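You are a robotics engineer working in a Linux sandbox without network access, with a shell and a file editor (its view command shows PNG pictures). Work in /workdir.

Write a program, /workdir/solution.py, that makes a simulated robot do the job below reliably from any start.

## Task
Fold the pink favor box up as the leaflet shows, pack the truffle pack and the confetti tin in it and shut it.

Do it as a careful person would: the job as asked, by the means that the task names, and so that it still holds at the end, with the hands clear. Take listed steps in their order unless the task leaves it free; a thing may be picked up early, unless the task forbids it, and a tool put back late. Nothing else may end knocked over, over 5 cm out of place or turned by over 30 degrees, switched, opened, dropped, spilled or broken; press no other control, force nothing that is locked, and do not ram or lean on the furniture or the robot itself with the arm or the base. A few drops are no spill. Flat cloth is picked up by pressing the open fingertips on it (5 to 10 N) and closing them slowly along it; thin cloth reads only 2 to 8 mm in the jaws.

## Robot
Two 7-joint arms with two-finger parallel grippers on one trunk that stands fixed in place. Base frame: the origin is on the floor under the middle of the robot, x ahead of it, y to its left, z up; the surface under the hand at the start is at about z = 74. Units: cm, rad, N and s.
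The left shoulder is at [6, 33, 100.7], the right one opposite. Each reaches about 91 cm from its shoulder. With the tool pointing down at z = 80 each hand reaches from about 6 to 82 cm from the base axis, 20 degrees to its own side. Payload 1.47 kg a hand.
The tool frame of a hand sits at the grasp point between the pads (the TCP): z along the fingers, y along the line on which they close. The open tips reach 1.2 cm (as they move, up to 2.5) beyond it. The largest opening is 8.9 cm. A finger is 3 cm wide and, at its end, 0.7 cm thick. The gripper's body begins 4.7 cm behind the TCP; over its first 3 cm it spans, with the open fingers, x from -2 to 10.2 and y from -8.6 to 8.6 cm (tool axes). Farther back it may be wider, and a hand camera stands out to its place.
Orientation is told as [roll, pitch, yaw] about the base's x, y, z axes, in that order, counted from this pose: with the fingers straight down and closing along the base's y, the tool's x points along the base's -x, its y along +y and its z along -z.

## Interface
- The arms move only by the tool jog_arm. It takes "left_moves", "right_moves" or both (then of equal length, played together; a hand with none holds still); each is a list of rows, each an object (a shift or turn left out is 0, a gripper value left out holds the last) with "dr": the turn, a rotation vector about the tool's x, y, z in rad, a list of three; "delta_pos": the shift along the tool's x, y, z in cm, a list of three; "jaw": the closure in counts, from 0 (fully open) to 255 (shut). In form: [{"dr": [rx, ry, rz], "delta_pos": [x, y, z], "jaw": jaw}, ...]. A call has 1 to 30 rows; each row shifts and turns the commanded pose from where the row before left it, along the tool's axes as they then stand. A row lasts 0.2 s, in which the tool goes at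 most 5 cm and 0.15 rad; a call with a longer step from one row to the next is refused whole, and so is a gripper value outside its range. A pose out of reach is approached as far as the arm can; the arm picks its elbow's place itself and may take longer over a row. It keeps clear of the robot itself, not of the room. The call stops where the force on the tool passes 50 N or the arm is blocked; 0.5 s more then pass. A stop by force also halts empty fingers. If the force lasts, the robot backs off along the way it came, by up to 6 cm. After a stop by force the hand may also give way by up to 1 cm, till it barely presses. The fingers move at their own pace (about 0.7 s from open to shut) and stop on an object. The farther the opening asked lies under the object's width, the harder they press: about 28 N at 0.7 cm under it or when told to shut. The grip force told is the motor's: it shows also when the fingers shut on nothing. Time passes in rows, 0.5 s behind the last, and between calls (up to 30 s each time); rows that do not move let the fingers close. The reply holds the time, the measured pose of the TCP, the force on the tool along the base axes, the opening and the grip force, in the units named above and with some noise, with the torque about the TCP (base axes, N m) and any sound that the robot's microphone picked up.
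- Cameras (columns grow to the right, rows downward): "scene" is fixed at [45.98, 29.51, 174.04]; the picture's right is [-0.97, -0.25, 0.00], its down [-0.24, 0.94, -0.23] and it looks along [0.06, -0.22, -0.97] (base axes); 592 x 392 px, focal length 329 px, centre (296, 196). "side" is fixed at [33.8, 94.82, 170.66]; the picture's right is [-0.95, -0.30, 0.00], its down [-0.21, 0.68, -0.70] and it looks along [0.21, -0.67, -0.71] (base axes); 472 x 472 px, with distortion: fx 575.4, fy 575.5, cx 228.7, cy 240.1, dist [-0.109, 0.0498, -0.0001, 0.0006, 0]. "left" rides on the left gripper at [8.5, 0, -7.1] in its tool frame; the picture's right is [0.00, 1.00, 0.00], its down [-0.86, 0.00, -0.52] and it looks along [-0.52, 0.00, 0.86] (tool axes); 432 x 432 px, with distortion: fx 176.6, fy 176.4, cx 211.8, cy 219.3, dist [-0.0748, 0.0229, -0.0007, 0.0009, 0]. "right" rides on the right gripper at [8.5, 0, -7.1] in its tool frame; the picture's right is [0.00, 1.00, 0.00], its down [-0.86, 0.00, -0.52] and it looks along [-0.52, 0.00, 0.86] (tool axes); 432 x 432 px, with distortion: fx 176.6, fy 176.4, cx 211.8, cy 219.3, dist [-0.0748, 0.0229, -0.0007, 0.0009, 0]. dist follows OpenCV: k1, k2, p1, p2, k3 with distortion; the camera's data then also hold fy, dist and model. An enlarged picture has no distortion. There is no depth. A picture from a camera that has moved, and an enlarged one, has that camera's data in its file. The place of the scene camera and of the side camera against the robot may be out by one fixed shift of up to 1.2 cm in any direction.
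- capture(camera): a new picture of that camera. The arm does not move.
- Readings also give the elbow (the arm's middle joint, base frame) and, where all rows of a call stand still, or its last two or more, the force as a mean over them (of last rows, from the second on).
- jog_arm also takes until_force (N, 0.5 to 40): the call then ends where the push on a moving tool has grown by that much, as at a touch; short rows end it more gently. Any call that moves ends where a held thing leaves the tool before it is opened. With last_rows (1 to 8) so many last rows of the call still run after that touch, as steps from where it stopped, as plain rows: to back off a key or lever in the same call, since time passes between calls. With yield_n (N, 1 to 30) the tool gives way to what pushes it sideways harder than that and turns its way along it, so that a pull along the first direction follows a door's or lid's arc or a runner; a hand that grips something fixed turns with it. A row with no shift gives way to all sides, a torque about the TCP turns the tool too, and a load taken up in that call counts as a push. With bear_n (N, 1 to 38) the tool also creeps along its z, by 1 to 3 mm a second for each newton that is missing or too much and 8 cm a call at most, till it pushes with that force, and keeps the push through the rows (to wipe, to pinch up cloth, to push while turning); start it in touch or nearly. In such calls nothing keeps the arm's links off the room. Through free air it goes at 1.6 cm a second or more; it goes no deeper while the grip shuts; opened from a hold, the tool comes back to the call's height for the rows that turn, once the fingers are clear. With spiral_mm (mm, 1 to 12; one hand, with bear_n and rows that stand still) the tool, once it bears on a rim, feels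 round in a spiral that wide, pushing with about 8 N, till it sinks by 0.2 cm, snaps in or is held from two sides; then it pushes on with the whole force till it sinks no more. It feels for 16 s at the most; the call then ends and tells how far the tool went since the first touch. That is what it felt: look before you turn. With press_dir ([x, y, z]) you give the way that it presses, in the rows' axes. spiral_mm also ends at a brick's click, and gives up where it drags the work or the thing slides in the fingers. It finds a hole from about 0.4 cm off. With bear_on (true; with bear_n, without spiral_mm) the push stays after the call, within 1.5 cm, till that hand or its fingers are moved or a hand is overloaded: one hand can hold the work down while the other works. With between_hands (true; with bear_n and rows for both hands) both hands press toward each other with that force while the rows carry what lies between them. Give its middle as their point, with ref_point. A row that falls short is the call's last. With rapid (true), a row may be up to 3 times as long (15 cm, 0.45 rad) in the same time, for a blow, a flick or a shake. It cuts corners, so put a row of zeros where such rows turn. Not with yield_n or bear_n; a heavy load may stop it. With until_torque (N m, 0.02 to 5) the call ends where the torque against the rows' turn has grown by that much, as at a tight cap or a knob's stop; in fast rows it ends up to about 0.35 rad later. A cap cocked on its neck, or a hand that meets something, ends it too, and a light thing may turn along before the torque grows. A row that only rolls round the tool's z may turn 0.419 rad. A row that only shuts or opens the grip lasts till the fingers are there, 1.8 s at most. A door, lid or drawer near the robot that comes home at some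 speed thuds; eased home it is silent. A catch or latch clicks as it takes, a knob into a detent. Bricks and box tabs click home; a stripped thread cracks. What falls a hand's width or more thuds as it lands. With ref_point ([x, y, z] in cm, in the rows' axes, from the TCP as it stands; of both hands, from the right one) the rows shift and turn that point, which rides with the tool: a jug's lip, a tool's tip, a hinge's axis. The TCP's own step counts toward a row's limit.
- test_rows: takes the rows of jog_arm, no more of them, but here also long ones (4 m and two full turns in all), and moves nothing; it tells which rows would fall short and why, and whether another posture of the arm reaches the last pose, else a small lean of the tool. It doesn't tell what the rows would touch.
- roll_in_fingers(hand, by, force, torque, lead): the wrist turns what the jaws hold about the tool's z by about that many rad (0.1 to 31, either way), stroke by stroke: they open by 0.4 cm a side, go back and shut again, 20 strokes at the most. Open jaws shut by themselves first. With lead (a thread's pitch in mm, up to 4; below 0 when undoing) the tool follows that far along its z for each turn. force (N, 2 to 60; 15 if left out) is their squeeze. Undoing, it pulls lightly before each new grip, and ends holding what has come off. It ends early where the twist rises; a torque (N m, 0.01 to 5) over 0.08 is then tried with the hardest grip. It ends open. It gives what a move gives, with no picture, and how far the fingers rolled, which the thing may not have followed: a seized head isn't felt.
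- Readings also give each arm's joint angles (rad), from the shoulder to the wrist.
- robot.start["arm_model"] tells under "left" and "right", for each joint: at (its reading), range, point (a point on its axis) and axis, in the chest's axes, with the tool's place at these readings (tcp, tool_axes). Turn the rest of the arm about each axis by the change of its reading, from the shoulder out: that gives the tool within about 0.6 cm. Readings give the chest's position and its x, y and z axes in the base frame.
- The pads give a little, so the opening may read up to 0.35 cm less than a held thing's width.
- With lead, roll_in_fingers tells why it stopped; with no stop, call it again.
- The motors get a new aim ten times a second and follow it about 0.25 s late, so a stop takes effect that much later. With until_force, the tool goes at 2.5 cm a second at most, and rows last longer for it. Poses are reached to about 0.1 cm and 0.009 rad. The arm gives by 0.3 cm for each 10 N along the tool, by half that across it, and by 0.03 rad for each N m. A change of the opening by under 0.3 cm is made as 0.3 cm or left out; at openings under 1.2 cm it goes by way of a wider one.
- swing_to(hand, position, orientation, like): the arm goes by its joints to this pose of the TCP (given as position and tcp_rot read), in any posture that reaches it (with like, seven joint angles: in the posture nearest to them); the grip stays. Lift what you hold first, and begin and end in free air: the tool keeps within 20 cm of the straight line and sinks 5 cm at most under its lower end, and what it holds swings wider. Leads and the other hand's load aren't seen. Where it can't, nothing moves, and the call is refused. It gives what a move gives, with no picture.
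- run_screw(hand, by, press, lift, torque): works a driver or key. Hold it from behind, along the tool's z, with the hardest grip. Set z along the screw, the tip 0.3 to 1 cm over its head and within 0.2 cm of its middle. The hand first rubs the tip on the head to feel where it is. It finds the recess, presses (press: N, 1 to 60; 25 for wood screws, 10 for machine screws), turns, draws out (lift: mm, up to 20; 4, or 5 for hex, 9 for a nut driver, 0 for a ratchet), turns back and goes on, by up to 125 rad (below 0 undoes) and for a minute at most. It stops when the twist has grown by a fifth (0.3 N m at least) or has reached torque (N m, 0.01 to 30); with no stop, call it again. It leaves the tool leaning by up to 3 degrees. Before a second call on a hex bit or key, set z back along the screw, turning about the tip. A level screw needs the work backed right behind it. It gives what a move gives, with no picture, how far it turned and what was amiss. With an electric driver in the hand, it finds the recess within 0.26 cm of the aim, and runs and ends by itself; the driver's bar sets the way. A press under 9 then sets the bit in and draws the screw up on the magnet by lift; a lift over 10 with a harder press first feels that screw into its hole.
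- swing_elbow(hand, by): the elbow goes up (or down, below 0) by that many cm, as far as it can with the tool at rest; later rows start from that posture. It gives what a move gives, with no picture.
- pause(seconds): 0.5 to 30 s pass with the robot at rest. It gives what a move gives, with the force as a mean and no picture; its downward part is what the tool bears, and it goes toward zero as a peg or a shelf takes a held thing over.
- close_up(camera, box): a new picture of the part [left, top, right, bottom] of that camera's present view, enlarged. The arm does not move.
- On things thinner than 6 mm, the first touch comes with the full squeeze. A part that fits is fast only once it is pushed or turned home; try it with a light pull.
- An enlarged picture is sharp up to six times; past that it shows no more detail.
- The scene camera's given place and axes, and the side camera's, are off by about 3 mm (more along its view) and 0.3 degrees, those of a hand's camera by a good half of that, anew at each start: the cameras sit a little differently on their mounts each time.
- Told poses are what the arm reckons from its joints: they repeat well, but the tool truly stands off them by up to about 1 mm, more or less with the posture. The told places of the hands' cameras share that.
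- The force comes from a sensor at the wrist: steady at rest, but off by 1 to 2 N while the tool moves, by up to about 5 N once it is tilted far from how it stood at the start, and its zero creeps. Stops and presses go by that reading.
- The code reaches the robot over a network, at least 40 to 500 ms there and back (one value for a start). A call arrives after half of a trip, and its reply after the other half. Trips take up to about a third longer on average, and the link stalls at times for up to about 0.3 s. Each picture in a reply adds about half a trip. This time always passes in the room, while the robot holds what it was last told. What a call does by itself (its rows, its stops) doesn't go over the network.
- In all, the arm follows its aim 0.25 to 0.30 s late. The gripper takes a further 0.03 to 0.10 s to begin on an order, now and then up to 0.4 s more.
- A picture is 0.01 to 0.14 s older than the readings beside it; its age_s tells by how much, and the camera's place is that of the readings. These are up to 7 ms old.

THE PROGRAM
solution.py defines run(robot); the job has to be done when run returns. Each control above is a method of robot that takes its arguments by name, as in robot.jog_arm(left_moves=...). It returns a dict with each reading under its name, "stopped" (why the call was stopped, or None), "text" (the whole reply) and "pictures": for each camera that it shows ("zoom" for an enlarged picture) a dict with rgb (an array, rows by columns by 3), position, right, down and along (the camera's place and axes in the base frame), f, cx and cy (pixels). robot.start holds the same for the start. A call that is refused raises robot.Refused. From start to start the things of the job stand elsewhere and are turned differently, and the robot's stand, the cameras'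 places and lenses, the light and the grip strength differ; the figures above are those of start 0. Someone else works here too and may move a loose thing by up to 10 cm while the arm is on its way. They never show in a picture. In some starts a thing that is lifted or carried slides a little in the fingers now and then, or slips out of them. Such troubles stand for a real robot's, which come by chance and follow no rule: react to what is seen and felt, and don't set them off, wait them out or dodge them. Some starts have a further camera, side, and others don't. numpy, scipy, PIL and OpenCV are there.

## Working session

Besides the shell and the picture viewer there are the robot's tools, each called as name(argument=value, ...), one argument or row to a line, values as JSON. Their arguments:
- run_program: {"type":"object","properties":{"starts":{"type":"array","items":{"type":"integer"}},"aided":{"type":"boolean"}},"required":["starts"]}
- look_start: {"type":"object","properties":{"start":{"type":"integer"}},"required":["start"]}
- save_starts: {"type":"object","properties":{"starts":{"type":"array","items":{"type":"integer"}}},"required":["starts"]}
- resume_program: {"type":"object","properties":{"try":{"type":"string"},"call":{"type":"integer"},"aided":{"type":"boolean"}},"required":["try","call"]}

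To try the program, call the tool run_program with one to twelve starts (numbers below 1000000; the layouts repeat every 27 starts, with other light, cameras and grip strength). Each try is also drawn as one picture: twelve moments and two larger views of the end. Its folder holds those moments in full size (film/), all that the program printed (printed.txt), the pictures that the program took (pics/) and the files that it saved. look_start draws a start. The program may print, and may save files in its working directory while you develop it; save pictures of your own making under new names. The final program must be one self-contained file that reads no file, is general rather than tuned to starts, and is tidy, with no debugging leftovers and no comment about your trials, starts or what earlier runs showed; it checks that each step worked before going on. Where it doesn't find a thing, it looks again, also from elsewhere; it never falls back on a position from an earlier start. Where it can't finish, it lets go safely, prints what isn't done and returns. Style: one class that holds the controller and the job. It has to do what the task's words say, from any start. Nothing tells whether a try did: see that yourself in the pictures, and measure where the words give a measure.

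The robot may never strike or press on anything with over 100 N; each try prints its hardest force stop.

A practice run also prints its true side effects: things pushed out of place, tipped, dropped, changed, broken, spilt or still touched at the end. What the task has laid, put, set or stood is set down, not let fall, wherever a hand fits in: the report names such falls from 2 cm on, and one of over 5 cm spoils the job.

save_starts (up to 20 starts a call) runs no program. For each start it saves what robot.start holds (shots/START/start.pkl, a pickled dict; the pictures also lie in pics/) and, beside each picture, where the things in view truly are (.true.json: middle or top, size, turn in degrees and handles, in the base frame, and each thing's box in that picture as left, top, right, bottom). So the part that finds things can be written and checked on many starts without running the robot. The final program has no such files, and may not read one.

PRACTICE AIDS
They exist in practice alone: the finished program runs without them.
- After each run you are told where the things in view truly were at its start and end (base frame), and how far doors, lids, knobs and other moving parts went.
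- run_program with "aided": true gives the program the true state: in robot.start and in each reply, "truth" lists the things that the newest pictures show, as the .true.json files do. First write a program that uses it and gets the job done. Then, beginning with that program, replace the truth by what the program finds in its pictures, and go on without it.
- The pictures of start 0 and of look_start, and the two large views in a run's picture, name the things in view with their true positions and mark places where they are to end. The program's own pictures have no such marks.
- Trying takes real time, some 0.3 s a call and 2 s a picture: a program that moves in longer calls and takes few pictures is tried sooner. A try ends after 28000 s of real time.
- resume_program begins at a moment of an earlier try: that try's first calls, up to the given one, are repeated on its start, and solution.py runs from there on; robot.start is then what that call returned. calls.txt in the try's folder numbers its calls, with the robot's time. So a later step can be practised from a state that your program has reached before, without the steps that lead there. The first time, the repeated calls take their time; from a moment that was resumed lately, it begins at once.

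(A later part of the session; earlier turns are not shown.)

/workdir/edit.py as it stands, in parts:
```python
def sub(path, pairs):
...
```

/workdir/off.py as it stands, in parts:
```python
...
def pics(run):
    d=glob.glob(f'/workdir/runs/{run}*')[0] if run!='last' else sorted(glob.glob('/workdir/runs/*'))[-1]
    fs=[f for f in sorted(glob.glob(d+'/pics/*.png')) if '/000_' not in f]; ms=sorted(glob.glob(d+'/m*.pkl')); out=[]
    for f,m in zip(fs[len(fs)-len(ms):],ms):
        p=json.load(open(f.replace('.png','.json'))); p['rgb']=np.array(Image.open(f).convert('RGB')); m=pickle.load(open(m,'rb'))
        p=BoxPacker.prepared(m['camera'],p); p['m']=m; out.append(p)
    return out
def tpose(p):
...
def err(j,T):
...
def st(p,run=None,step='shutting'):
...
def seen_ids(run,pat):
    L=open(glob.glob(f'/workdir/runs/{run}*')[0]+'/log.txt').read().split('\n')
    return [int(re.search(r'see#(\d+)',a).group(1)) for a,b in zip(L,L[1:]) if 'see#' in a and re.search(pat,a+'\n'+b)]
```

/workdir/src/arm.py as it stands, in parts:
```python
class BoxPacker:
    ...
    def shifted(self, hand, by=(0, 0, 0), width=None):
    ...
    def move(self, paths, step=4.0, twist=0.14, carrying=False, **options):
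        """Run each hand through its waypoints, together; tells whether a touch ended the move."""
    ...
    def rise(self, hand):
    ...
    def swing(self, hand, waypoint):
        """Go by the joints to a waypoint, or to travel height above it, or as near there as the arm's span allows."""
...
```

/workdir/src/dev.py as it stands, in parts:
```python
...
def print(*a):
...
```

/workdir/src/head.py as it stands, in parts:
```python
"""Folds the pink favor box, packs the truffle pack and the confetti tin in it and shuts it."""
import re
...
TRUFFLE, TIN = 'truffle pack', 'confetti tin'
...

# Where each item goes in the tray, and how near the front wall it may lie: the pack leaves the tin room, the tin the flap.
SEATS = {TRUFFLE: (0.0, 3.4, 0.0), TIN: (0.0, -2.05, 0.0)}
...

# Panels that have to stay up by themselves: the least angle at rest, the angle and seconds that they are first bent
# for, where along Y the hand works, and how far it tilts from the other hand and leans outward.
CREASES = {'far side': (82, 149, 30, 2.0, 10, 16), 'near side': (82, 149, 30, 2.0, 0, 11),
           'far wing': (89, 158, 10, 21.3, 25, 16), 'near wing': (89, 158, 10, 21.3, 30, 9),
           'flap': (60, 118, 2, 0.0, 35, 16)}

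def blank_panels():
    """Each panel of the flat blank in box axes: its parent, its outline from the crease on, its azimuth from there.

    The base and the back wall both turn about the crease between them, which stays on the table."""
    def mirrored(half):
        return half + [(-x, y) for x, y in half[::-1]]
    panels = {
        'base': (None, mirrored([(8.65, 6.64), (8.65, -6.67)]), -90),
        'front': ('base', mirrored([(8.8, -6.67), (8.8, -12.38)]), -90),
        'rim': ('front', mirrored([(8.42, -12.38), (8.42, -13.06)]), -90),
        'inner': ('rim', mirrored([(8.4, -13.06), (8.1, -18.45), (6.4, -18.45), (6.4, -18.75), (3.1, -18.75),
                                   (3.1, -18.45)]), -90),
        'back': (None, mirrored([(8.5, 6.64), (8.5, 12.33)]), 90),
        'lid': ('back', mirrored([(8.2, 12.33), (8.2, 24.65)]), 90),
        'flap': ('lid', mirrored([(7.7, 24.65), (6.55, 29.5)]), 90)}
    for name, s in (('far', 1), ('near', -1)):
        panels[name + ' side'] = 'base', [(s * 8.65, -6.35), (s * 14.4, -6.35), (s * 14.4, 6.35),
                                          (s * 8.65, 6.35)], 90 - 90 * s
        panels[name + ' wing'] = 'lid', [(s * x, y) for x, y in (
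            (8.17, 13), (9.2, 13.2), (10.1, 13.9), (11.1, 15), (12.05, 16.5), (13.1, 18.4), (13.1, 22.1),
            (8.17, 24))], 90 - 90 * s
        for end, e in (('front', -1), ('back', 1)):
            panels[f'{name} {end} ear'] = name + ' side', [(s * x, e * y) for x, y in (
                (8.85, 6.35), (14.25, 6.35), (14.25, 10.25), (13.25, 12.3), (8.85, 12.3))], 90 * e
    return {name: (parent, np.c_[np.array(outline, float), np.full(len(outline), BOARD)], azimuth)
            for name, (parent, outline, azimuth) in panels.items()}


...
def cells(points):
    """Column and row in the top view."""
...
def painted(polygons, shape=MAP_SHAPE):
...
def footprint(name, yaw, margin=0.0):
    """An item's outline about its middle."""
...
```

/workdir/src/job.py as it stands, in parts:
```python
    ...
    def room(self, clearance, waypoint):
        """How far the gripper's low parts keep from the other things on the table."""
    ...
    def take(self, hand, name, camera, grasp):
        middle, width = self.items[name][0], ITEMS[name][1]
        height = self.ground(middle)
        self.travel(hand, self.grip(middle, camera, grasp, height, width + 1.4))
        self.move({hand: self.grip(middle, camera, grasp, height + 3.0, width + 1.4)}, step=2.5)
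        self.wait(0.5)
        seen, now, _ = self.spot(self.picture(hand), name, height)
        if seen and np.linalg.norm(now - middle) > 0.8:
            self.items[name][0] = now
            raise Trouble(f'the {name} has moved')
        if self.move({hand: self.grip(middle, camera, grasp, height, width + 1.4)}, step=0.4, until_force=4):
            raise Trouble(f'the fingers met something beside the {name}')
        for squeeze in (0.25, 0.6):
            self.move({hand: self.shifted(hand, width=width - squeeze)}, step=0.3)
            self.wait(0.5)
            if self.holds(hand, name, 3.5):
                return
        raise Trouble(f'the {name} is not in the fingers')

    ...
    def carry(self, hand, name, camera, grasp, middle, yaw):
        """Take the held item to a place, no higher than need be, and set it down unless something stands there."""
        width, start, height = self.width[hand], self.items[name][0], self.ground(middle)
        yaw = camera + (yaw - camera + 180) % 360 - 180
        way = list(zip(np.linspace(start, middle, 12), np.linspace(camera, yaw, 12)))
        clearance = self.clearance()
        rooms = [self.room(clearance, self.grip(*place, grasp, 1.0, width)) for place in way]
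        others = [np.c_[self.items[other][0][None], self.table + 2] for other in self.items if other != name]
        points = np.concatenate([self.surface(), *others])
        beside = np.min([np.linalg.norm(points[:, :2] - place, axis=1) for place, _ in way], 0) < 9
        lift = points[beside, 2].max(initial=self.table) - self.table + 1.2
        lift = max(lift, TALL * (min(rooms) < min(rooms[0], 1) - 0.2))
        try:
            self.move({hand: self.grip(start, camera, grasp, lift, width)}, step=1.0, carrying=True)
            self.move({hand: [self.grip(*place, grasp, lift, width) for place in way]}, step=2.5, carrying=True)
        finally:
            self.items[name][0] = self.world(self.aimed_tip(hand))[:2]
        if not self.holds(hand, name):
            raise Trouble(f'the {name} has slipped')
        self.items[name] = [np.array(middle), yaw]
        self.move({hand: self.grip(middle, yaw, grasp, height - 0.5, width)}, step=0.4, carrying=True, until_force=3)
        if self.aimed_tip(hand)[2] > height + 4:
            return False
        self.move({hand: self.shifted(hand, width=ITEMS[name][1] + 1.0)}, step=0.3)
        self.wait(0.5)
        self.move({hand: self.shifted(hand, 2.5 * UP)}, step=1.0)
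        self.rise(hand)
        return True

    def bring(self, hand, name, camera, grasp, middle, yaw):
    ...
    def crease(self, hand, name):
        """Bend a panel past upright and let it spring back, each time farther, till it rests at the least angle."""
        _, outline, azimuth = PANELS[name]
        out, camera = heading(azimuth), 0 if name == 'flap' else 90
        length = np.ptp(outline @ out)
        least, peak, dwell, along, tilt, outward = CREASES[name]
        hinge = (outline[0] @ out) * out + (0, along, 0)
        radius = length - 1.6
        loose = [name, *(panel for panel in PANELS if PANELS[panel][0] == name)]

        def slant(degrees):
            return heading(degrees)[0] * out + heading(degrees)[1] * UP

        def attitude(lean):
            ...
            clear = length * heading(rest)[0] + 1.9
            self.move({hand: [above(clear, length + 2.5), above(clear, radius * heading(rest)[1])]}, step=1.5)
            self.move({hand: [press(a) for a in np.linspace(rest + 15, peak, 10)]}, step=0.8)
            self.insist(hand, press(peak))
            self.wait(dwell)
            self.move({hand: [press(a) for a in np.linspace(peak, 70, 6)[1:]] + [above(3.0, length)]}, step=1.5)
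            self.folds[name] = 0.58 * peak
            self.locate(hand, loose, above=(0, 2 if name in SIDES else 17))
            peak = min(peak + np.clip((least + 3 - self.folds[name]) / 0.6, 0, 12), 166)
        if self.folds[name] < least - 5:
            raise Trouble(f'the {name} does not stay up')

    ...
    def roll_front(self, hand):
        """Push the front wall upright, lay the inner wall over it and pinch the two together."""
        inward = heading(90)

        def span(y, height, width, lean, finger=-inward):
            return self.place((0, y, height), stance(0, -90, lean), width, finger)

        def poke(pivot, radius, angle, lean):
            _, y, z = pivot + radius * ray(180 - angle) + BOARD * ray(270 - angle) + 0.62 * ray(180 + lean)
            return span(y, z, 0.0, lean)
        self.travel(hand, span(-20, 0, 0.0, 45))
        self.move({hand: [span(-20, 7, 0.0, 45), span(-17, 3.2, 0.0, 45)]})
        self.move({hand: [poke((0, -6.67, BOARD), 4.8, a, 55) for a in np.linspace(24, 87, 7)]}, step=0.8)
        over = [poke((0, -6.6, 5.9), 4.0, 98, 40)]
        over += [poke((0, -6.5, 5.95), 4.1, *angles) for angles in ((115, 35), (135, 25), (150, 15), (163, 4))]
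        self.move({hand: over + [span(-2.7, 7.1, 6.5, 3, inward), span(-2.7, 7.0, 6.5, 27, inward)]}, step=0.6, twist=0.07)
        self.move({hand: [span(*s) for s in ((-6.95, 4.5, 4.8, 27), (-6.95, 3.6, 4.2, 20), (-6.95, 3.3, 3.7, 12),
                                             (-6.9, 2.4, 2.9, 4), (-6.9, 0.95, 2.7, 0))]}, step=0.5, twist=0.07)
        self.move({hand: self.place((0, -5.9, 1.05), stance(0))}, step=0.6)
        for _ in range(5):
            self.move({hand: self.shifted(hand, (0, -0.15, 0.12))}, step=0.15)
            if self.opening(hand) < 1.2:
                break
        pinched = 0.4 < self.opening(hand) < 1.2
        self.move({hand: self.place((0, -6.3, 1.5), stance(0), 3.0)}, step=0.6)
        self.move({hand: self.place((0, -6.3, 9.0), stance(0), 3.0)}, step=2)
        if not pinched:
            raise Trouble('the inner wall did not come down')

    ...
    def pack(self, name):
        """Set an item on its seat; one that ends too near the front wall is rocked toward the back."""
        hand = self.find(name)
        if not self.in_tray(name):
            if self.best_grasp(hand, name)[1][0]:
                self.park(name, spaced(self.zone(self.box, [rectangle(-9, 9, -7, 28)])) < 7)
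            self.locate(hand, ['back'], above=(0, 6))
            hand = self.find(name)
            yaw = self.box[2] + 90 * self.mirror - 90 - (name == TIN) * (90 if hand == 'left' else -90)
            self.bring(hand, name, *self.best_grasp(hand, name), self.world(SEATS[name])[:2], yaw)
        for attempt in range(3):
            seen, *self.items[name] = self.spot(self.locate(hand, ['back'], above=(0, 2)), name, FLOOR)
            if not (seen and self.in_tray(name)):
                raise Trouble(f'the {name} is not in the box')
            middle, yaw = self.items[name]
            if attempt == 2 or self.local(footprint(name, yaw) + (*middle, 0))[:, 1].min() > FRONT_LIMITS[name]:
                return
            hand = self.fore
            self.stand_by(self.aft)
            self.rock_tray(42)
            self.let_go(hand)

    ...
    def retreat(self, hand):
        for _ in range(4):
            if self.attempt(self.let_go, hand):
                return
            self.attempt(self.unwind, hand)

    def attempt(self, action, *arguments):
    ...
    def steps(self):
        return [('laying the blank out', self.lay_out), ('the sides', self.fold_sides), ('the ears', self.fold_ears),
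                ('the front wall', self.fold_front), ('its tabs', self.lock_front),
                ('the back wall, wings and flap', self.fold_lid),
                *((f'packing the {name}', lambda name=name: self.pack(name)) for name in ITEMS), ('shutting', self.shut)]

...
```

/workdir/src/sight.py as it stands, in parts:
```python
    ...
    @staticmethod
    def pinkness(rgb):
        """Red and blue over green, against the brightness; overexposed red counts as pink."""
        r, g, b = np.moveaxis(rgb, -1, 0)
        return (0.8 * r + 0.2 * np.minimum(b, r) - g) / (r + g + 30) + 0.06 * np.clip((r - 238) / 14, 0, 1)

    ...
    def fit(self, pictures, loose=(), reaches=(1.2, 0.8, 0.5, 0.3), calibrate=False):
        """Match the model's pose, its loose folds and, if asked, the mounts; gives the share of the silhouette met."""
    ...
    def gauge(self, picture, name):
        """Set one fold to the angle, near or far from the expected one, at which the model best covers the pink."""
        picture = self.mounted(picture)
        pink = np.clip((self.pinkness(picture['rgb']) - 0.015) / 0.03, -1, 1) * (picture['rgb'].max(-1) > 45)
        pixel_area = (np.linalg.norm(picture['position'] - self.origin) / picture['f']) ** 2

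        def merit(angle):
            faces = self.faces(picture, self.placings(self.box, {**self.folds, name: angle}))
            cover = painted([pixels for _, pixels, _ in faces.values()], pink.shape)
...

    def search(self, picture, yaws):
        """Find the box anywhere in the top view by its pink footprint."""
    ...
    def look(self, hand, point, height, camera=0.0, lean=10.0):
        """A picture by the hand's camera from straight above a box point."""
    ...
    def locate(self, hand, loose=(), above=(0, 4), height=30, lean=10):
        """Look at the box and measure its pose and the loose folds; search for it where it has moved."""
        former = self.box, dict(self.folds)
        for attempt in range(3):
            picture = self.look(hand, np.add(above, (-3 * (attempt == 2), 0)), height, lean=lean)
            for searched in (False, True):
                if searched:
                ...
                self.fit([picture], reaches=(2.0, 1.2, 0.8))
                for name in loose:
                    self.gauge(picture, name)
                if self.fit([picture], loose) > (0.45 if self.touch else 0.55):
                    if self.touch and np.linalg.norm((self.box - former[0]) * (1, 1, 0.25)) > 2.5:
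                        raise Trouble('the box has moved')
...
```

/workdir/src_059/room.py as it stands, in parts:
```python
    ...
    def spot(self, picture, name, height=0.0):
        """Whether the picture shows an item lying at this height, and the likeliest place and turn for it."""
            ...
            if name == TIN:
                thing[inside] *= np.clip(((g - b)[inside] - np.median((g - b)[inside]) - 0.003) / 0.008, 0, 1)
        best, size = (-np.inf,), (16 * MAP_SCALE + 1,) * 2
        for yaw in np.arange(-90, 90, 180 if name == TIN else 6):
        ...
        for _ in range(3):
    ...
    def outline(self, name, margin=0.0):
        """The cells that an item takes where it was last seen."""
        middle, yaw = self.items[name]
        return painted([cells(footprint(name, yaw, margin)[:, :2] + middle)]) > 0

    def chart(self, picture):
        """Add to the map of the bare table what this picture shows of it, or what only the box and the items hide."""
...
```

View /workdir/tmp/a.png

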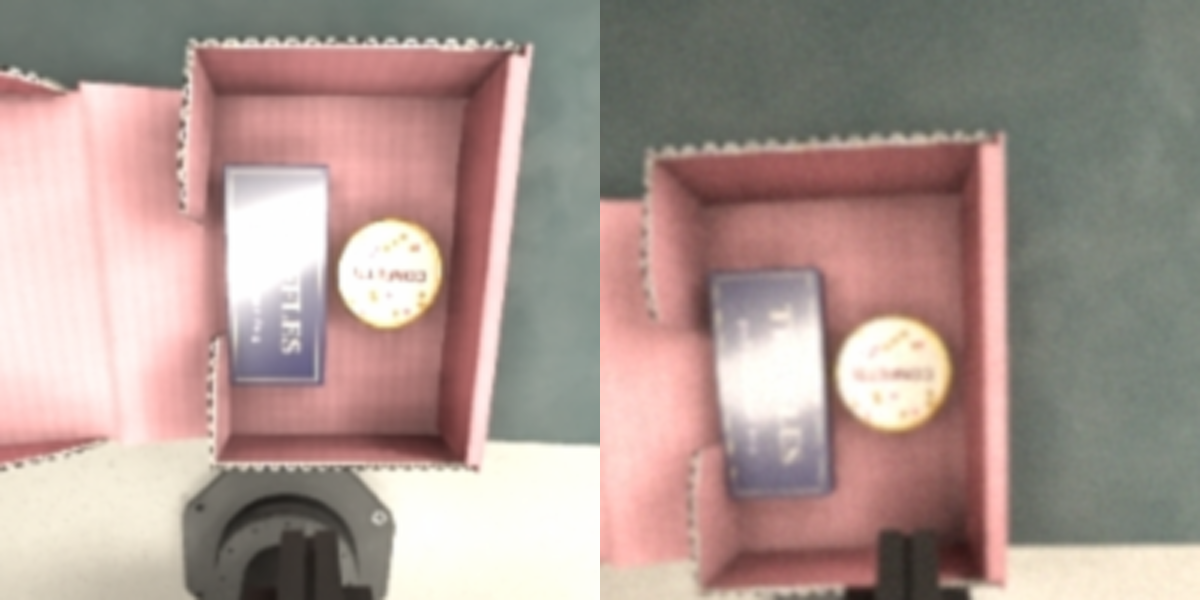

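```bash
cd /workdir && python3 - <<'EOF'
from edit import sub
sub('src/head.py', [
(("# Panels that have to stay up", "\n\ndef blank_panels"),
"""# Panels that have to stay up by themselves: the least angle at rest, the first and the farthest bend, its seconds,
# where along Y the hand works, and how far it tilts away from the other hand and leans outward.
CREASES = {'far side': (82, 149, 153, 30, 2.0, 10, 16), 'near side': (82, 149, 153, 30, 1.5, 0, 14),
           'far wing': (89, 158, 166, 10, 21.3, 25, 16), 'near wing': (89, 158, 166, 10, 21.3, 30, 9),
           'flap': (60, 118, 135, 2, 0.0, 35, 16)}
""")])
sub('src/sight.py', [
("""    def pinkness(rgb):
        \"\"\"Red and blue over green, against the brightness; overexposed red counts as pink.\"\"\"""",
"""    def pinkness(rgb, glare=0.06):
        \"\"\"Red and blue over green, against the brightness; overexposed red adds as much as glare says.\"\"\""""),
("+ 0.06 * np.clip((r - 238)","+ glare * np.clip((r - 238)"),
("""        pink = np.clip((self.pinkness(picture['rgb']) - 0.015) / 0.03, -1, 1) * (picture['rgb'].max(-1) > 45)
""","""        rgb = picture['rgb']
        pink = np.clip((self.pinkness(rgb, 0.0) - 0.015) / 0.03, -1.0 * (rgb[..., 0] < 245), 1) * (rgb.max(-1) > 45)
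"""),
("""                for name in loose:
                    self.gauge(picture, name)
                if self.fit([picture], loose) > (""","""                for name in loose:
                    if name != 'base':
                        self.gauge(picture, name)
                if self.fit([picture], loose, calibrate=raw) > ("""),
("""        former = self.box, dict(self.folds)
        for attempt in range(3):
            picture = self.look(""","""        former, raw = (self.box, dict(self.folds)), not self.mounts[hand].any()
        for attempt in range(3):
            picture = self.look("""),
])
sub('src/room.py', [
("""                thing[inside] *= np.clip(((g - b)[inside] - np.median((g - b)[inside]) - 0.003) / 0.008, 0, 1)
""","""                yellow = np.clip((g - b - np.median((g - b)[inside]) - 0.003) / 0.008, 0, 1)
                glare = (rgb[..., 1] > 240) & ~(TRUFFLE in self.items and self.outline(TRUFFLE, 0.3))
                thing[inside] *= np.maximum(yellow, glare)[inside]
""".replace("~(TRUFFLE in self.items and self.outline(TRUFFLE, 0.3))","~self.outline(TRUFFLE, 0.3)")),
("""        middle, yaw = self.items[name]
        return painted([cells(footprint(name, yaw, margin)[:, :2] + middle)]) > 0
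""","""        return painted([cells(footprint(name, yaw, margin)[:, :2] + middle)
                        for item, (middle, yaw) in self.items.items() if item == name]) > 0
"""),
])
sub('src/job.py', [
("""        seen, now, _ = self.spot(self.picture(hand), name, height)
        if seen and np.linalg.norm(now - middle) > 0.8:
""","""        picture = self.picture(hand)
        seen, now, _ = self.spot(picture, name, height)
        *aside, above = picture['position'] - (*middle, self.table + height)
        if seen and np.linalg.norm(now - middle) > 0.6 + 1.5 * np.linalg.norm(aside) / above:
"""),
("least, peak, dwell, along","least, peak, farthest, dwell, along"),
("/ 0.6, 0, 12), 166)","/ 0.6, 0, 12), farthest)"),
("""            if self.attempt(self.let_go, hand):
                return
            self.attempt(self.unwind, hand)
""","""            if self.attempt(self.let_go, hand):
                return self.attempt(self.stand_by, hand)
            self.attempt(self.unwind, hand)
"""),
])
sub('src/arm.py', [
("""        self.rise(hand)
        self.swing(hand, waypoint)
""","""        \"\"\"Go up clear of everything and swing to a waypoint; where no way is found, start from farther aside.\"\"\"
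        self.rise(hand)
        try:
            self.swing(hand, waypoint)
        except self.robot.Refused:
            self.move({hand: self.shifted(hand, (-3, 10 if hand == self.aft else -10, 4))})
            self.swing(hand, waypoint)
""")])
EOF
sed -n '/^CREASES/,+6p' src/head.py
cat > reg.py <<'EOF'
# replays every logged locate of some runs with the present code and compares with the truth
from off import *
NAMES={'far side':'right side','near side':'left side','far wing':'right lid wing','near wing':'left lid wing','flap':'lid flap','back':'back wall','front':'front wall','inner':'inner wall','lid':'lid'}
for s,t in (('far','right'),('near','left')):
    for e in ('front','back'): NAMES[f'{s} {e} ear']=f'{t} {e} ear'
SHORT={'FS':'far side','NS':'near side','FW':'far wing','NW':'near wing','FFE':'far front ear','NFE':'near front ear','FBE':'far back ear','NBE':'near back ear','I':'inner','L':'lid'}
for run in sys.argv[1:]:
    P=pics(run); d=glob.glob(f'/workdir/runs/{run}*')[0]; step=''; worst=[]; mets=[]
    for l in open(d+'/log.txt'):
        if ' == ' in l: step=l.split(' == ')[1].strip()
        m=re.search(r'see#(\d+)(!*) \S+ ([^:]*):',l)
        if not m or m.group(2): continue
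        i=int(m.group(1)); p=P[i]; keys=[w.split('=')[0] for w in m.group(3).split()]
        loose=[SHORT.get(k) or ({'F':'front' if 'front' in step else 'flap','B':'base' if 'FW' in keys else 'back'}[k]) for k in keys]
        j=st(p); j.folds.setdefault('base',0); T=p['m']['truth']
        held=(step=='the ears' or step=='the front wall' or (step=='the sides' and mets and mets[-1][1]==step) or ('flap' in step and 'back' not in loose))
        if held: j.touch={'a':1}
        if 'flap' in step and held and not j.folds['base']: j.folds['base']=8.
        j.look=lambda *a,**k:p; j.find_box=lambda *a:None
        f=j.fit; j.fit=lambda *a,**k:(setattr(j,'met',f(*a,**k)),j.met)[1]
        try: j.locate(p['camera'],loose)
        except Trouble as e: print(run,i,'TROUBLE',e); continue
        mets.append((round(j.met,2),step)); e=err(j,tpose(p))
        mir=j.mirror<0
        def true(n):
            k=NAMES[n]
            if mir: k=k.replace('left','X').replace('right','left').replace('X','right')
            return T['pink favor box '+k]['now']
        bad=[(n,round(j.folds[n]),round(true(n))) for n in loose if n in NAMES and 'pink favor box '+NAMES[n] in T and abs(j.folds[n]-true(n))>(14 if 'ear' in n or n=='inner' else 8)]
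        if bad or np.abs(e*(1,1,.3)).max()>0.5: print(run,i,step[:12],round(j.met,2),e,bad)
    print(run,'n',len(mets),'lowest',sorted(mets)[:2])
EOF
(python3 reg.py 063_start17 063_start13 063_start3 063_start7 063_start10 > tmp/r1.txt &
python3 reg.py 060_start4 060_start17 060_start8 060_start1 060_start2 053_start6 > tmp/r2.txt; wait); cat tmp/r1.txt tmp/r2.txt | cut -c1-190
```

```text
CREASES = {'far side': (82, 149, 153, 30, 2.0, 10, 16), 'near side': (82, 149, 153, 30, 1.5, 0, 14),
           'far wing': (89, 158, 166, 10, 21.3, 25, 16), 'near wing': (89, 158, 166, 10, 21.3, 30, 9),
           'flap': (60, 118, 135, 2, 0.0, 35, 16)}


def blank_panels():
    """Each panel of the flat blank in box axes: its parent, its outline from the crease on, its azimuth from there.
063_start17 17 the sides 0.8 [0.   0.02 0.21] [('near side', 50, 0)]
063_start17 25 the ears 0.78 [ 0.05 -0.04  0.24] [('near back ear', 6, 94)]
063_start17 27 the ears 0.7 [ 0.06 -0.13  0.11] [('near side', 37, 72)]
063_start17 28 the ears 0.69 [ 0.09 -0.15  0.08] [('near side', 38, 85)]
063_start17 29 the front wa 0.7 [ 0.03 -0.11  0.14] [('near side', 36, 85)]
063_start17 30 the front wa 0.7 [ 0.03 -0.12  0.14] [('near side', 39, 83)]
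063_start17 n 32 lowest [(np.float64(0.69), 'the back wall, wings and flap'), (np.float64(0.69), 'the ears')]
063_start13 n 25 lowest [(np.float64(0.61), 'the back wall, wings and flap'), (np.float64(0.63), 'the back wall, wings and flap')]
063_start3 n 17 lowest [(np.float64(0.82), 'the front wall'), (np.float64(0.82), 'the front wall')]
063_start7 21 the sides 0.87 [ 0.03 -0.04  0.02] [('near front ear', 31, -37)]
063_start7 n 16 lowest [(np.float64(0.63), 'laying the blank out'), (np.float64(0.8), 'the front wall')]
063_start10 n 20 lowest [(np.float64(0.68), 'the back wall, wings and flap'), (np.float64(0.69), 'the back wall, wings and flap')]
060_start4 64 shutting 0.8 [ 0.06 -0.12 -0.27] [('back', 100, 88), ('lid', 79, 92)]
060_start4 67 shutting 0.82 [ 0.07 -0.43 -0.17] [('back', 98, 88), ('lid', 82, 92)]
060_start4 70 shutting 0.86 [ 0.04 -0.15 -0.52] [('back', 102, 88), ('lid', 76, 92)]
060_start4 n 39 lowest [(np.float64(0.63), 'the back wall, wings and flap'), (np.float64(0.63), 'the back wall, wings and flap')]
060_start17 17 the sides 0.79 [ 0.04  0.02 -0.13] [('near side', 50, 0)]
060_start17 18 the sides 0.73 [ 0.02 -0.03 -0.35] [('near side', 50, 0)]
060_start17 19 the sides 0.8 [ 0.05 -0.02 -0.15] [('near side', 50, 0)]
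060_start17 20 the sides 0.79 [ 0.01 -0.08 -0.39] [('near side', 49, 0)]
060_start17 21 the sides 0.82 [ 0.05  0.03 -0.22] [('near side', 50, 0)]
060_start17 22 the sides 0.8 [ 0.02 -0.08 -0.39] [('near side', 50, 0)]
060_start17 23 the sides 0.79 [ 0.02 -0.   -0.25] [('near side', 50, 0)]
060_start17 n 13 lowest [(np.float64(0.73), 'the sides'), (np.float64(0.78), 'laying the blank out')]
060_start8 34 the back wal 0.63 [ 0.22 -0.24 -0.07] [('near wing', 39, 0)]
060_start8 n 28 lowest [(np.float64(0.62), 'the back wall, wings and flap'), (np.float64(0.63), 'the back wall, wings and flap')]
060_start1 38 the back wal 0.64 [0.15 0.03 0.37] [('near wing', 32, 6)]
060_start1 n 29 lowest [(np.float64(0.62), 'the back wall, wings and flap'), (np.float64(0.63), 'the back wall, wings and flap')]
060_start2 n 27 lowest [(np.float64(0.61), 'the back wall, wings and flap'), (np.float64(0.61), 'the back wall, wings and flap')]
053_start6 n 24 lowest [(np.float64(0.69), 'the back wall, wings and flap'), (np.float64(0.7), 'the back wall, wings and flap')]
```

```bash
cd /workdir && cat mk2.sh && wc -l src/*.py && cat src/head.py src/arm.py
```

```text
#!/bin/bash
# mk2.sh            -> final program;  mk2.sh e  -> development build with src/e.py
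cd /workdir/src
if [ $# -eq 0 ]; then cat head.py arm.py sight.py room.py job.py tail.py > ../solution.py; else cat head.py arm.py sight.py room.py job.py dev.py state.py $1.py > ../solution.py; fi
cd ..; python3 -c "import runpy; runpy.run_path('solution.py'); print('built')"
  233 src/arm.py
  122 src/dev.py
    4 src/e.py
   26 src/f.py
   11 src/g.py
  169 src/head.py
  604 src/job.py
  128 src/room.py
  209 src/sight.py
    2 src/state.py
    4 src/tail.py
 1512 total
"""Folds the pink favor box, packs the truffle pack and the confetti tin in it and shuts it."""
import re

import cv2
import numpy as np
from scipy import ndimage
from scipy.optimize import least_squares
from scipy.spatial.transform import Rotation as Rot

HANDS = ('left', 'right')
TOOL_DOWN = np.diag([-1.0, 1.0, -1.0])
UP = np.array([0.0, 0.0, 1.0])
OPEN = 8.9
BOARD = 0.15
FLOOR = 2 * BOARD
TRAVEL = 15.0
TALL = 10.0
WRIST = 24.7
REACH = 69.0
SPAN = 71.0
FARTHEST = 56.8

# Corners of the shut gripper in tool axes, counted from its fingertips, and which of them move out with the fingers.
HULL = np.array([(x, side * y, -back) for side in (-1, 0, 1) for xs, y, back in (
    ((-1.6, 1.6), 1.3, 0.5), ((-1.9, 1.9), 4.2, 4.5), ((-1.9, 1.9), 4.2, 6.0), ((-2.5, 3.8), 5.1, 7.2),
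    ((-2.5, 3.8), 5.1, 10.0), ((-5.5, 7.5, 10.7), 2.2, 9.0), ((-5.5, 10.7), 2.2, 12.5)) for x in xs])
HULL_SPREAD = np.sign(HULL) * (0, 1, 0) * (HULL[:, 2:] > -7)

# The top view of the table has x down its rows and y along its columns.
MAP_CORNER = np.array([20.0, -70.0])
MAP_SHAPE = (320, 560)
MAP_SCALE = 4

# Length, width and height; the tin is round.
TRUFFLE, TIN = 'truffle pack', 'confetti tin'
ITEMS = {TRUFFLE: (10.5, 5.0, 1.9), TIN: (5.2, 5.2, 1.8)}

# Where each item goes in the tray, and how near the front wall it may lie: the pack leaves the tin room, the tin the flap.
SEATS = {TRUFFLE: (0.0, 3.4, 0.0), TIN: (0.0, -2.05, 0.0)}
FRONT_LIMITS = {TRUFFLE: 0.2, TIN: -5.15}

# Panels that have to stay up by themselves: the least angle at rest, the first and the farthest bend, its seconds,
# where along Y the hand works, and how far it tilts away from the other hand and leans outward.
CREASES = {'far side': (82, 149, 153, 30, 2.0, 10, 16), 'near side': (82, 149, 153, 30, 1.5, 0, 14),
           'far wing': (89, 158, 166, 10, 21.3, 25, 16), 'near wing': (89, 158, 166, 10, 21.3, 30, 9),
           'flap': (60, 118, 135, 2, 0.0, 35, 16)}


def blank_panels():
    """Each panel of the flat blank in box axes: its parent, its outline from the crease on, its azimuth from there.

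    The base and the back wall both turn about the crease between them, which stays on the table."""
    def mirrored(half):
        return half + [(-x, y) for x, y in half[::-1]]
    panels = {
        'base': (None, mirrored([(8.65, 6.64), (8.65, -6.67)]), -90),
        'front': ('base', mirrored([(8.8, -6.67), (8.8, -12.38)]), -90),
        'rim': ('front', mirrored([(8.42, -12.38), (8.42, -13.06)]), -90),
        'inner': ('rim', mirrored([(8.4, -13.06), (8.1, -18.45), (6.4, -18.45), (6.4, -18.75), (3.1, -18.75),
                                   (3.1, -18.45)]), -90),
        'back': (None, mirrored([(8.5, 6.64), (8.5, 12.33)]), 90),
        'lid': ('back', mirrored([(8.2, 12.33), (8.2, 24.65)]), 90),
        'flap': ('lid', mirrored([(7.7, 24.65), (6.55, 29.5)]), 90)}
    for name, s in (('far', 1), ('near', -1)):
        panels[name + ' side'] = 'base', [(s * 8.65, -6.35), (s * 14.4, -6.35), (s * 14.4, 6.35),
                                          (s * 8.65, 6.35)], 90 - 90 * s
        panels[name + ' wing'] = 'lid', [(s * x, y) for x, y in (
            (8.17, 13), (9.2, 13.2), (10.1, 13.9), (11.1, 15), (12.05, 16.5), (13.1, 18.4), (13.1, 22.1),
            (8.17, 24))], 90 - 90 * s
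        for end, e in (('front', -1), ('back', 1)):
            panels[f'{name} {end} ear'] = name + ' side', [(s * x, e * y) for x, y in (
                (8.85, 6.35), (14.25, 6.35), (14.25, 10.25), (13.25, 12.3), (8.85, 12.3))], 90 * e
    return {name: (parent, np.c_[np.array(outline, float), np.full(len(outline), BOARD)], azimuth)
            for name, (parent, outline, azimuth) in panels.items()}


PANELS = blank_panels()
SIDES, WINGS = ('far side', 'near side'), ('far wing', 'near wing')
BACK_CREASE = np.array([0, 6.64, BOARD])


def turn(axis, degrees):
    return Rot.from_euler(axis, degrees, degrees=True).as_matrix()


def unit(v):
    return v / np.maximum(np.linalg.norm(v, axis=-1, keepdims=True), 1e-9)


def heading(azimuth):
    return np.array([np.cos(np.radians(azimuth)), np.sin(np.radians(azimuth)), 0.0])


def ray(degrees):
    """A direction in the box's YZ plane, counted from Y toward up."""
    return np.roll(heading(degrees), 1)


def stance(camera, toward=0.0, lean=0.0):
    """Fingers down, the camera at one azimuth, the body leant toward another."""
    upright = turn('z', camera) @ np.diag([1.0, -1.0, -1.0])
    return turn('z', toward) @ turn('y', lean) @ turn('z', -toward) @ upright


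def tip_reach(width):
    """How far the fingertips stand beyond the TCP at this opening."""
    return np.sqrt(5.5 ** 2 - (width / 2 - 1) ** 2) - 3.02


def box_axes(yaw):
    """X away from the robot and Y toward the lid: mirrored where the lid lies to the right."""
    return turn('z', yaw) @ np.diag([np.sign(np.cos(np.radians(yaw))), 1.0, 1.0])


def project(picture, points):
    """Pixels of base-frame points, and their depths."""
    x, y, depth = np.moveaxis((points - picture['position']) @ picture['axes'], -1, 0)
    x, y = (np.clip(v / np.maximum(depth, 0.5), -2.5, 2.5) for v in (x, y))
    if picture.get('dist') is not None:
        k1, k2, p1, p2, k3 = picture['dist']
        r = x * x + y * y
        s = 1 + k1 * r + k2 * r * r + k3 * r ** 3
        x, y = x * s + 2 * p1 * x * y + p2 * (r + 2 * x * x), y * s + p1 * (r + 2 * y * y) + 2 * p2 * x * y
    focal = picture['f'], picture.get('fy', picture['f'])
    return np.stack([x, y], -1) * focal + (picture['cx'] - 0.5, picture['cy'] - 0.5), depth


def sample(image, pixels):
    pixels = pixels.astype(np.float32)
    return cv2.remap(image, pixels[..., 0], pixels[..., 1], cv2.INTER_LINEAR, borderValue=(np.nan,) * 3)


def cells(points):
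    """Column and row in the top view."""
    return ((np.asarray(points)[..., :2] - MAP_CORNER) * MAP_SCALE)[..., ::-1]


def painted(polygons, shape=MAP_SHAPE):
    mask = np.zeros(shape, np.uint8)
    for polygon in polygons:
        cv2.fillPoly(mask, [np.round(polygon * 16).astype(np.int32)], 1, shift=4)
    return mask


def spaced(mask):
    """For each cell of the top view, how far off the nearest marked cell lies."""
    return cv2.distanceTransform((~mask).astype(np.uint8), cv2.DIST_L2, 5) / MAP_SCALE


def dense(outline):
    return np.concatenate([np.linspace(a, b, int(np.linalg.norm(b - a) / 0.4) + 1, endpoint=False)
                           for a, b in zip(outline, np.roll(outline, -1, 0))])


def rectangle(left, right, near, far):
    return np.array([(left, near, 0), (right, near, 0), (right, far, 0), (left, far, 0)], float)


def footprint(name, yaw, margin=0.0):
    """An item's outline about its middle."""
    length, width = np.array(ITEMS[name][:2]) / 2 + margin
    if length == width:
        return np.array([width * heading(azimuth) for azimuth in range(0, 360, 10)])
    return rectangle(-length, length, -width, width) @ turn('z', yaw).T


class Trouble(Exception):
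    pass



class BoxPacker:
    """Controller and job. Points are in box axes; the fore hand works at the front wall, the aft hand at the lid."""

    def __init__(self, robot):
        self.robot = robot
        self.reading = robot.start
        self.arms = {hand: {key: np.array(value, float) for key, value in robot.start['arm_model'][hand].items()}
                     for hand in HANDS}
        self.chest = np.array(robot.start['chest position'], float)
        self.aim = {hand: self.pose(hand) for hand in HANDS}
        self.width = {hand: self.opening(hand) for hand in HANDS}
        self.touch = {}
        self.clicks = 0
        self.table = 74.0
        self.folds = dict.fromkeys(PANELS, 0.0)
        self.bent = set()
        self.mounts = {camera: np.zeros(6) for camera in (*HANDS, 'scene')}
        self.items = {}
        self.edge, self.end = MAP_CORNER[0], np.inf
        self.bare = np.zeros(MAP_SHAPE, bool)
        self.set_frame((0.0, 0.0, 0.0))

    # Readings and frames

    def note(self, reply):
        if 'left_position' in reply:
            self.reading = reply
        self.clicks += sum(line.count('click') for line in re.findall('heard:.*', reply['text']))
        return reply

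    def pose(self, hand):
        rotation = Rot.from_euler('xyz', self.reading[hand + '_tcp_rot']).as_matrix() @ TOOL_DOWN
        return np.array(self.reading[hand + '_position'], float), rotation

    def opening(self, hand):
        return self.reading[hand + '_gripper_width']

    def force(self, hand):
        return np.array(self.reading[hand + '_contact_force']) @ self.axes

    def set_frame(self, pose):
        self.box = np.array(pose, float)
        self.origin = np.array([pose[0], pose[1], self.table])
        self.axes = box_axes(pose[2])
        self.mirror = np.sign(np.linalg.det(self.axes))
        self.aft, self.fore = HANDS[::int(self.mirror)]

    def world(self, points):
        return self.origin + np.asarray(points, float) @ self.axes.T

    def local(self, points):
        return (points - self.origin) @ self.axes

    def azimuth(self, degrees):
        """The box azimuth of a base-frame azimuth."""
        x, y, _ = heading(degrees) @ self.axes
        return np.degrees(np.arctan2(y, x))

    def place(self, point, attitude, width=0.0, finger=None):
        """Waypoint with the fingertips' middle, or the pad tip of the finger on the side `finger`, at a box point."""
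        offset = np.array([0.0, 0.0, tip_reach(width)])
        if finger is not None:
            offset[1] = np.sign(attitude[:, 1] @ finger) * width / 2
        rotation = self.axes @ attitude @ np.diag([1.0, self.mirror, 1.0])
        return self.world(np.asarray(point, float) - attitude @ offset), rotation, width

    def against(self, point, normal, attitude, gap=0.0):
        """Waypoint with the shut fingers touching a board at this point of its mid-plane, from the normal's side."""
        n = normal @ attitude
        corners = np.array([[1.6, 0.62, 0.0], [0.8, 1.3, -0.8]]) * [*-np.clip(5 * n[:2], -1, 1), 1]
        return self.place(point + (BOARD + gap) * normal - attitude @ corners[np.argmin(corners @ n)], attitude)

    def shifted(self, hand, by=(0, 0, 0), width=None):
        position, rotation = self.aim[hand]
        return position + self.axes @ np.asarray(by, float), rotation, self.width[hand] if width is None else width

    def aimed_tip(self, hand, finger=None):
        """Box point at which the fingertips' middle, or one pad tip, is aimed."""
        (position, rotation), width = self.aim[hand], self.width[hand]
        side = 0.0 if finger is None else np.sign(rotation[:, 1] @ self.axes @ finger)
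        return self.local(position + rotation @ (0.0, side * width / 2, tip_reach(width)))

    # Moving

    def move(self, paths, step=4.0, twist=0.14, carrying=False, **options):
        """Run each hand through its waypoints, together; tells whether a touch ended the move."""
        paths = {hand: path if isinstance(path, list) else [path] for hand, path in paths.items()}
        poses = {hand: [self.shifted(hand)] for hand in paths}
        for i in range(max(map(len, paths.values()))):
            legs = {}
            for hand, path in paths.items():
                (p0, r0, w0), (p1, r1, w1) = poses[hand][-1], path[min(i, len(path) - 1)]
                legs[hand] = p1 - p0, Rot.from_matrix(r0.T @ r1).as_rotvec(), w1 - w0
            count = np.ceil(max(max(np.linalg.norm(dp) / step, np.linalg.norm(dr) / twist, abs(dw) / step / 2, 0.5)
                                for dp, dr, dw in legs.values()) - 1e-6)
            for hand, (dp, dr, dw) in legs.items():
                p, r, w = poses[hand][-1]
                poses[hand] += [(p + t * dp, r @ Rot.from_rotvec(t * dr).as_matrix(), w + t * dw)
                                for t in np.arange(1, count + 1) / count]
        done, total = 0, len(next(iter(poses.values()))) - 1
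        while done < total:
            last = min(done + 30, total)
            rows = {hand + '_moves': self.rows(hand, poses[hand][done + 1:last + 1]) for hand in poses}
            reply = self.note(self.robot.jog_arm(**rows, **options))
            stop = reply['stopped'] or ''
            row = re.search(r'row (\d+)', stop)
            done = done + int(row.group(1)) if row else last
            for hand in poses:
                position, rotation, self.width[hand] = poses[hand][done]
                self.aim[hand] = position, rotation
            meant = {hand: self.shifted(hand) for hand in HANDS}
            if stop:
                self.resync({hand: path[done][0] - path[done - 1][0] for hand, path in poses.items()
                             if 'on the row' in stop})
            if 'out of reach' in reply['text']:
                self.resync({})
                raise Trouble('a place is out of reach')
            if 'as much as was asked' in stop:
                return True
            if 'left the tool' in stop and not carrying:
                self.move(meant, step, twist)
            elif stop:
                raise Trouble('the arm was ' + stop)
        return False

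    def rows(self, hand, poses):
        rows, (p0, r0, w0) = [], self.shifted(hand)
        for p, r, w in poses:
            rows.append({'delta_pos': (r0.T @ (p - p0)).tolist(), 'dr': Rot.from_matrix(r0.T @ r).as_rotvec().tolist()})
            if abs(w - w0) > 1e-6:
                rows[-1]['jaw'] = int(np.clip(round(255 * (1 - w / OPEN)), 0, 255))
            p0, r0, w0 = p, r, w
        return rows

    def resync(self, lines):
        """After a stop the robot aims where it stands, or at the nearest point of the row that it was in."""
        for hand in HANDS:
            line, (position, rotation) = unit(lines.get(hand, np.zeros(3))), self.aim[hand]
            along = position + line * (line @ (self.pose(hand)[0] - position))
            self.aim[hand] = (along, rotation) if np.linalg.norm(line) > 0.5 else self.pose(hand)

    def wait(self, seconds):
        self.note(self.robot.pause(seconds=seconds))

    def steer(self, wishes, directions=np.eye(3), tolerance=1.2, give=0.04):
        """Nudge the hands till the forces on them along these box directions are as wished."""
        for _ in range(8):
            errors = {hand: np.asarray(wish) - directions @ self.force(hand) for hand, wish in wishes.items()}
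            if max(np.abs(error).max() for error in errors.values()) < tolerance:
                return
            self.move({hand: self.shifted(hand, -give * error @ directions) for hand, error in errors.items()}, step=0.4)

    def insist(self, hand, waypoint):
        """Make up for the arm's give till the hand truly stands at the waypoint, or meets a firm stop."""
        for _ in range(4):
            lack = (waypoint[0] - self.pose(hand)[0]) @ self.axes
            if np.linalg.norm(lack) < 0.08 or np.linalg.norm(self.force(hand)) > 20:
                return
            self.move({hand: self.shifted(hand, 0.9 * lack)}, step=0.3)

    def linkage(self, hand, angles):
        """The tool's pose at these joint angles, with a point and the axis of each joint."""
        arm = self.arms[hand]
        rotation, shift, points, axes = np.eye(3), self.chest, [], []
        for point, axis, angle in zip(arm['point'], unit(arm['axis']), angles - arm['at']):
            points.append(rotation @ point + shift)
            axes.append(rotation @ axis)
            rotation = rotation @ Rot.from_rotvec(axis * angle).as_matrix()
            shift = points[-1] - rotation @ point
        tool = Rot.from_matrix(arm['tool_axes'].T).as_matrix()
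        return rotation @ arm['tcp'] + shift, rotation @ tool, np.array(points), np.array(axes)

    def posture(self, hand, position, rotation):
        """Joint angles for a pose, with the elbow up."""
        easy = angles = np.array([0.3, 0.3, 0.0, 1.8, 0.0, 1.1, 0.0])
        for i in range(40):
            tcp, tool, points, axes = self.linkage(hand, angles)
            error = np.r_[(position - tcp) / 30, Rot.from_matrix(rotation @ tool.T).as_rotvec()]
            jacobian = np.vstack([np.cross(axes, tcp - points).T / 30, axes.T])
            inverse = jacobian.T @ np.linalg.inv(jacobian @ jacobian.T + 1e-4 * np.eye(6))
            ease = (easy - angles) * (0.2, 0.2, 0.6, 0.2, 0.2, 0.2, 0.0) * (i < 35)
            change = inverse @ error + ease - inverse @ jacobian @ ease
            angles = np.clip(angles + change / max(1.0, np.abs(change).max() / 0.3), *self.arms[hand]['range'].T)
        return angles

    def travel_height(self):
        """Above the box, and above the camera of a hand that holds it down."""
        return max(TRAVEL + 4 * bool(self.touch), self.surface()[:, 2].max() - self.table + 3)

    def rise(self, hand):
        lack = self.travel_height() - self.aimed_tip(hand)[2]
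        if lack > 1.0:
            self.move({hand: self.shifted(hand, lack * UP)})

    def wrist(self, hand, position, rotation):
        """From the shoulder to the wrist."""
        return position - WRIST * rotation[:, 2] - self.chest - self.arms[hand]['point'][0]

    def travel(self, hand, waypoint):
        """Go up clear of everything and swing to a waypoint; where no way is found, start from farther aside."""
        self.rise(hand)
        try:
            self.swing(hand, waypoint)
        except self.robot.Refused:
            self.move({hand: self.shifted(hand, (-3, 10 if hand == self.aft else -10, 4))})
            self.swing(hand, waypoint)

    def swing(self, hand, waypoint):
        """Go by the joints to a waypoint, or to travel height above it, or as near there as the arm's span allows."""
        position, rotation, width = waypoint
        tips = position[2] + rotation[2, 2] * tip_reach(width) - self.table
        position = position + UP * max(self.travel_height() - tips, 0.0)
        wrist = self.wrist(hand, position, rotation)
        level = wrist * (1, 1, 0)
        position = position - unit(level) * max(np.linalg.norm(level) - np.sqrt(SPAN ** 2 - wrist[2] ** 2), 0.0)
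        self.note(self.robot.swing_to(hand=hand, position=position.tolist(),
                                      orientation=Rot.from_matrix(rotation @ TOOL_DOWN.T).as_euler('xyz').tolist(),
                                      like=self.posture(hand, position, rotation).tolist()))
        self.aim[hand] = position, rotation
        if self.reading['stopped']:
            self.resync({})
            raise Trouble('the arm was ' + self.reading['stopped'])
        if abs(width - self.width[hand]) > 0.1:
            self.move({hand: self.shifted(hand, width=width)})

    def stand_by(self, hand):
        """Take a hand back to its own side, out of the other's way and the cameras' view."""
        side = 1 if hand == 'left' else -1
        position = np.array([24.0, side * 52.0, self.table + 28])
        if np.linalg.norm(position - self.aim[hand][0]) > 1:
            self.travel(hand, (position, stance(-side * 45), self.width[hand]))
```

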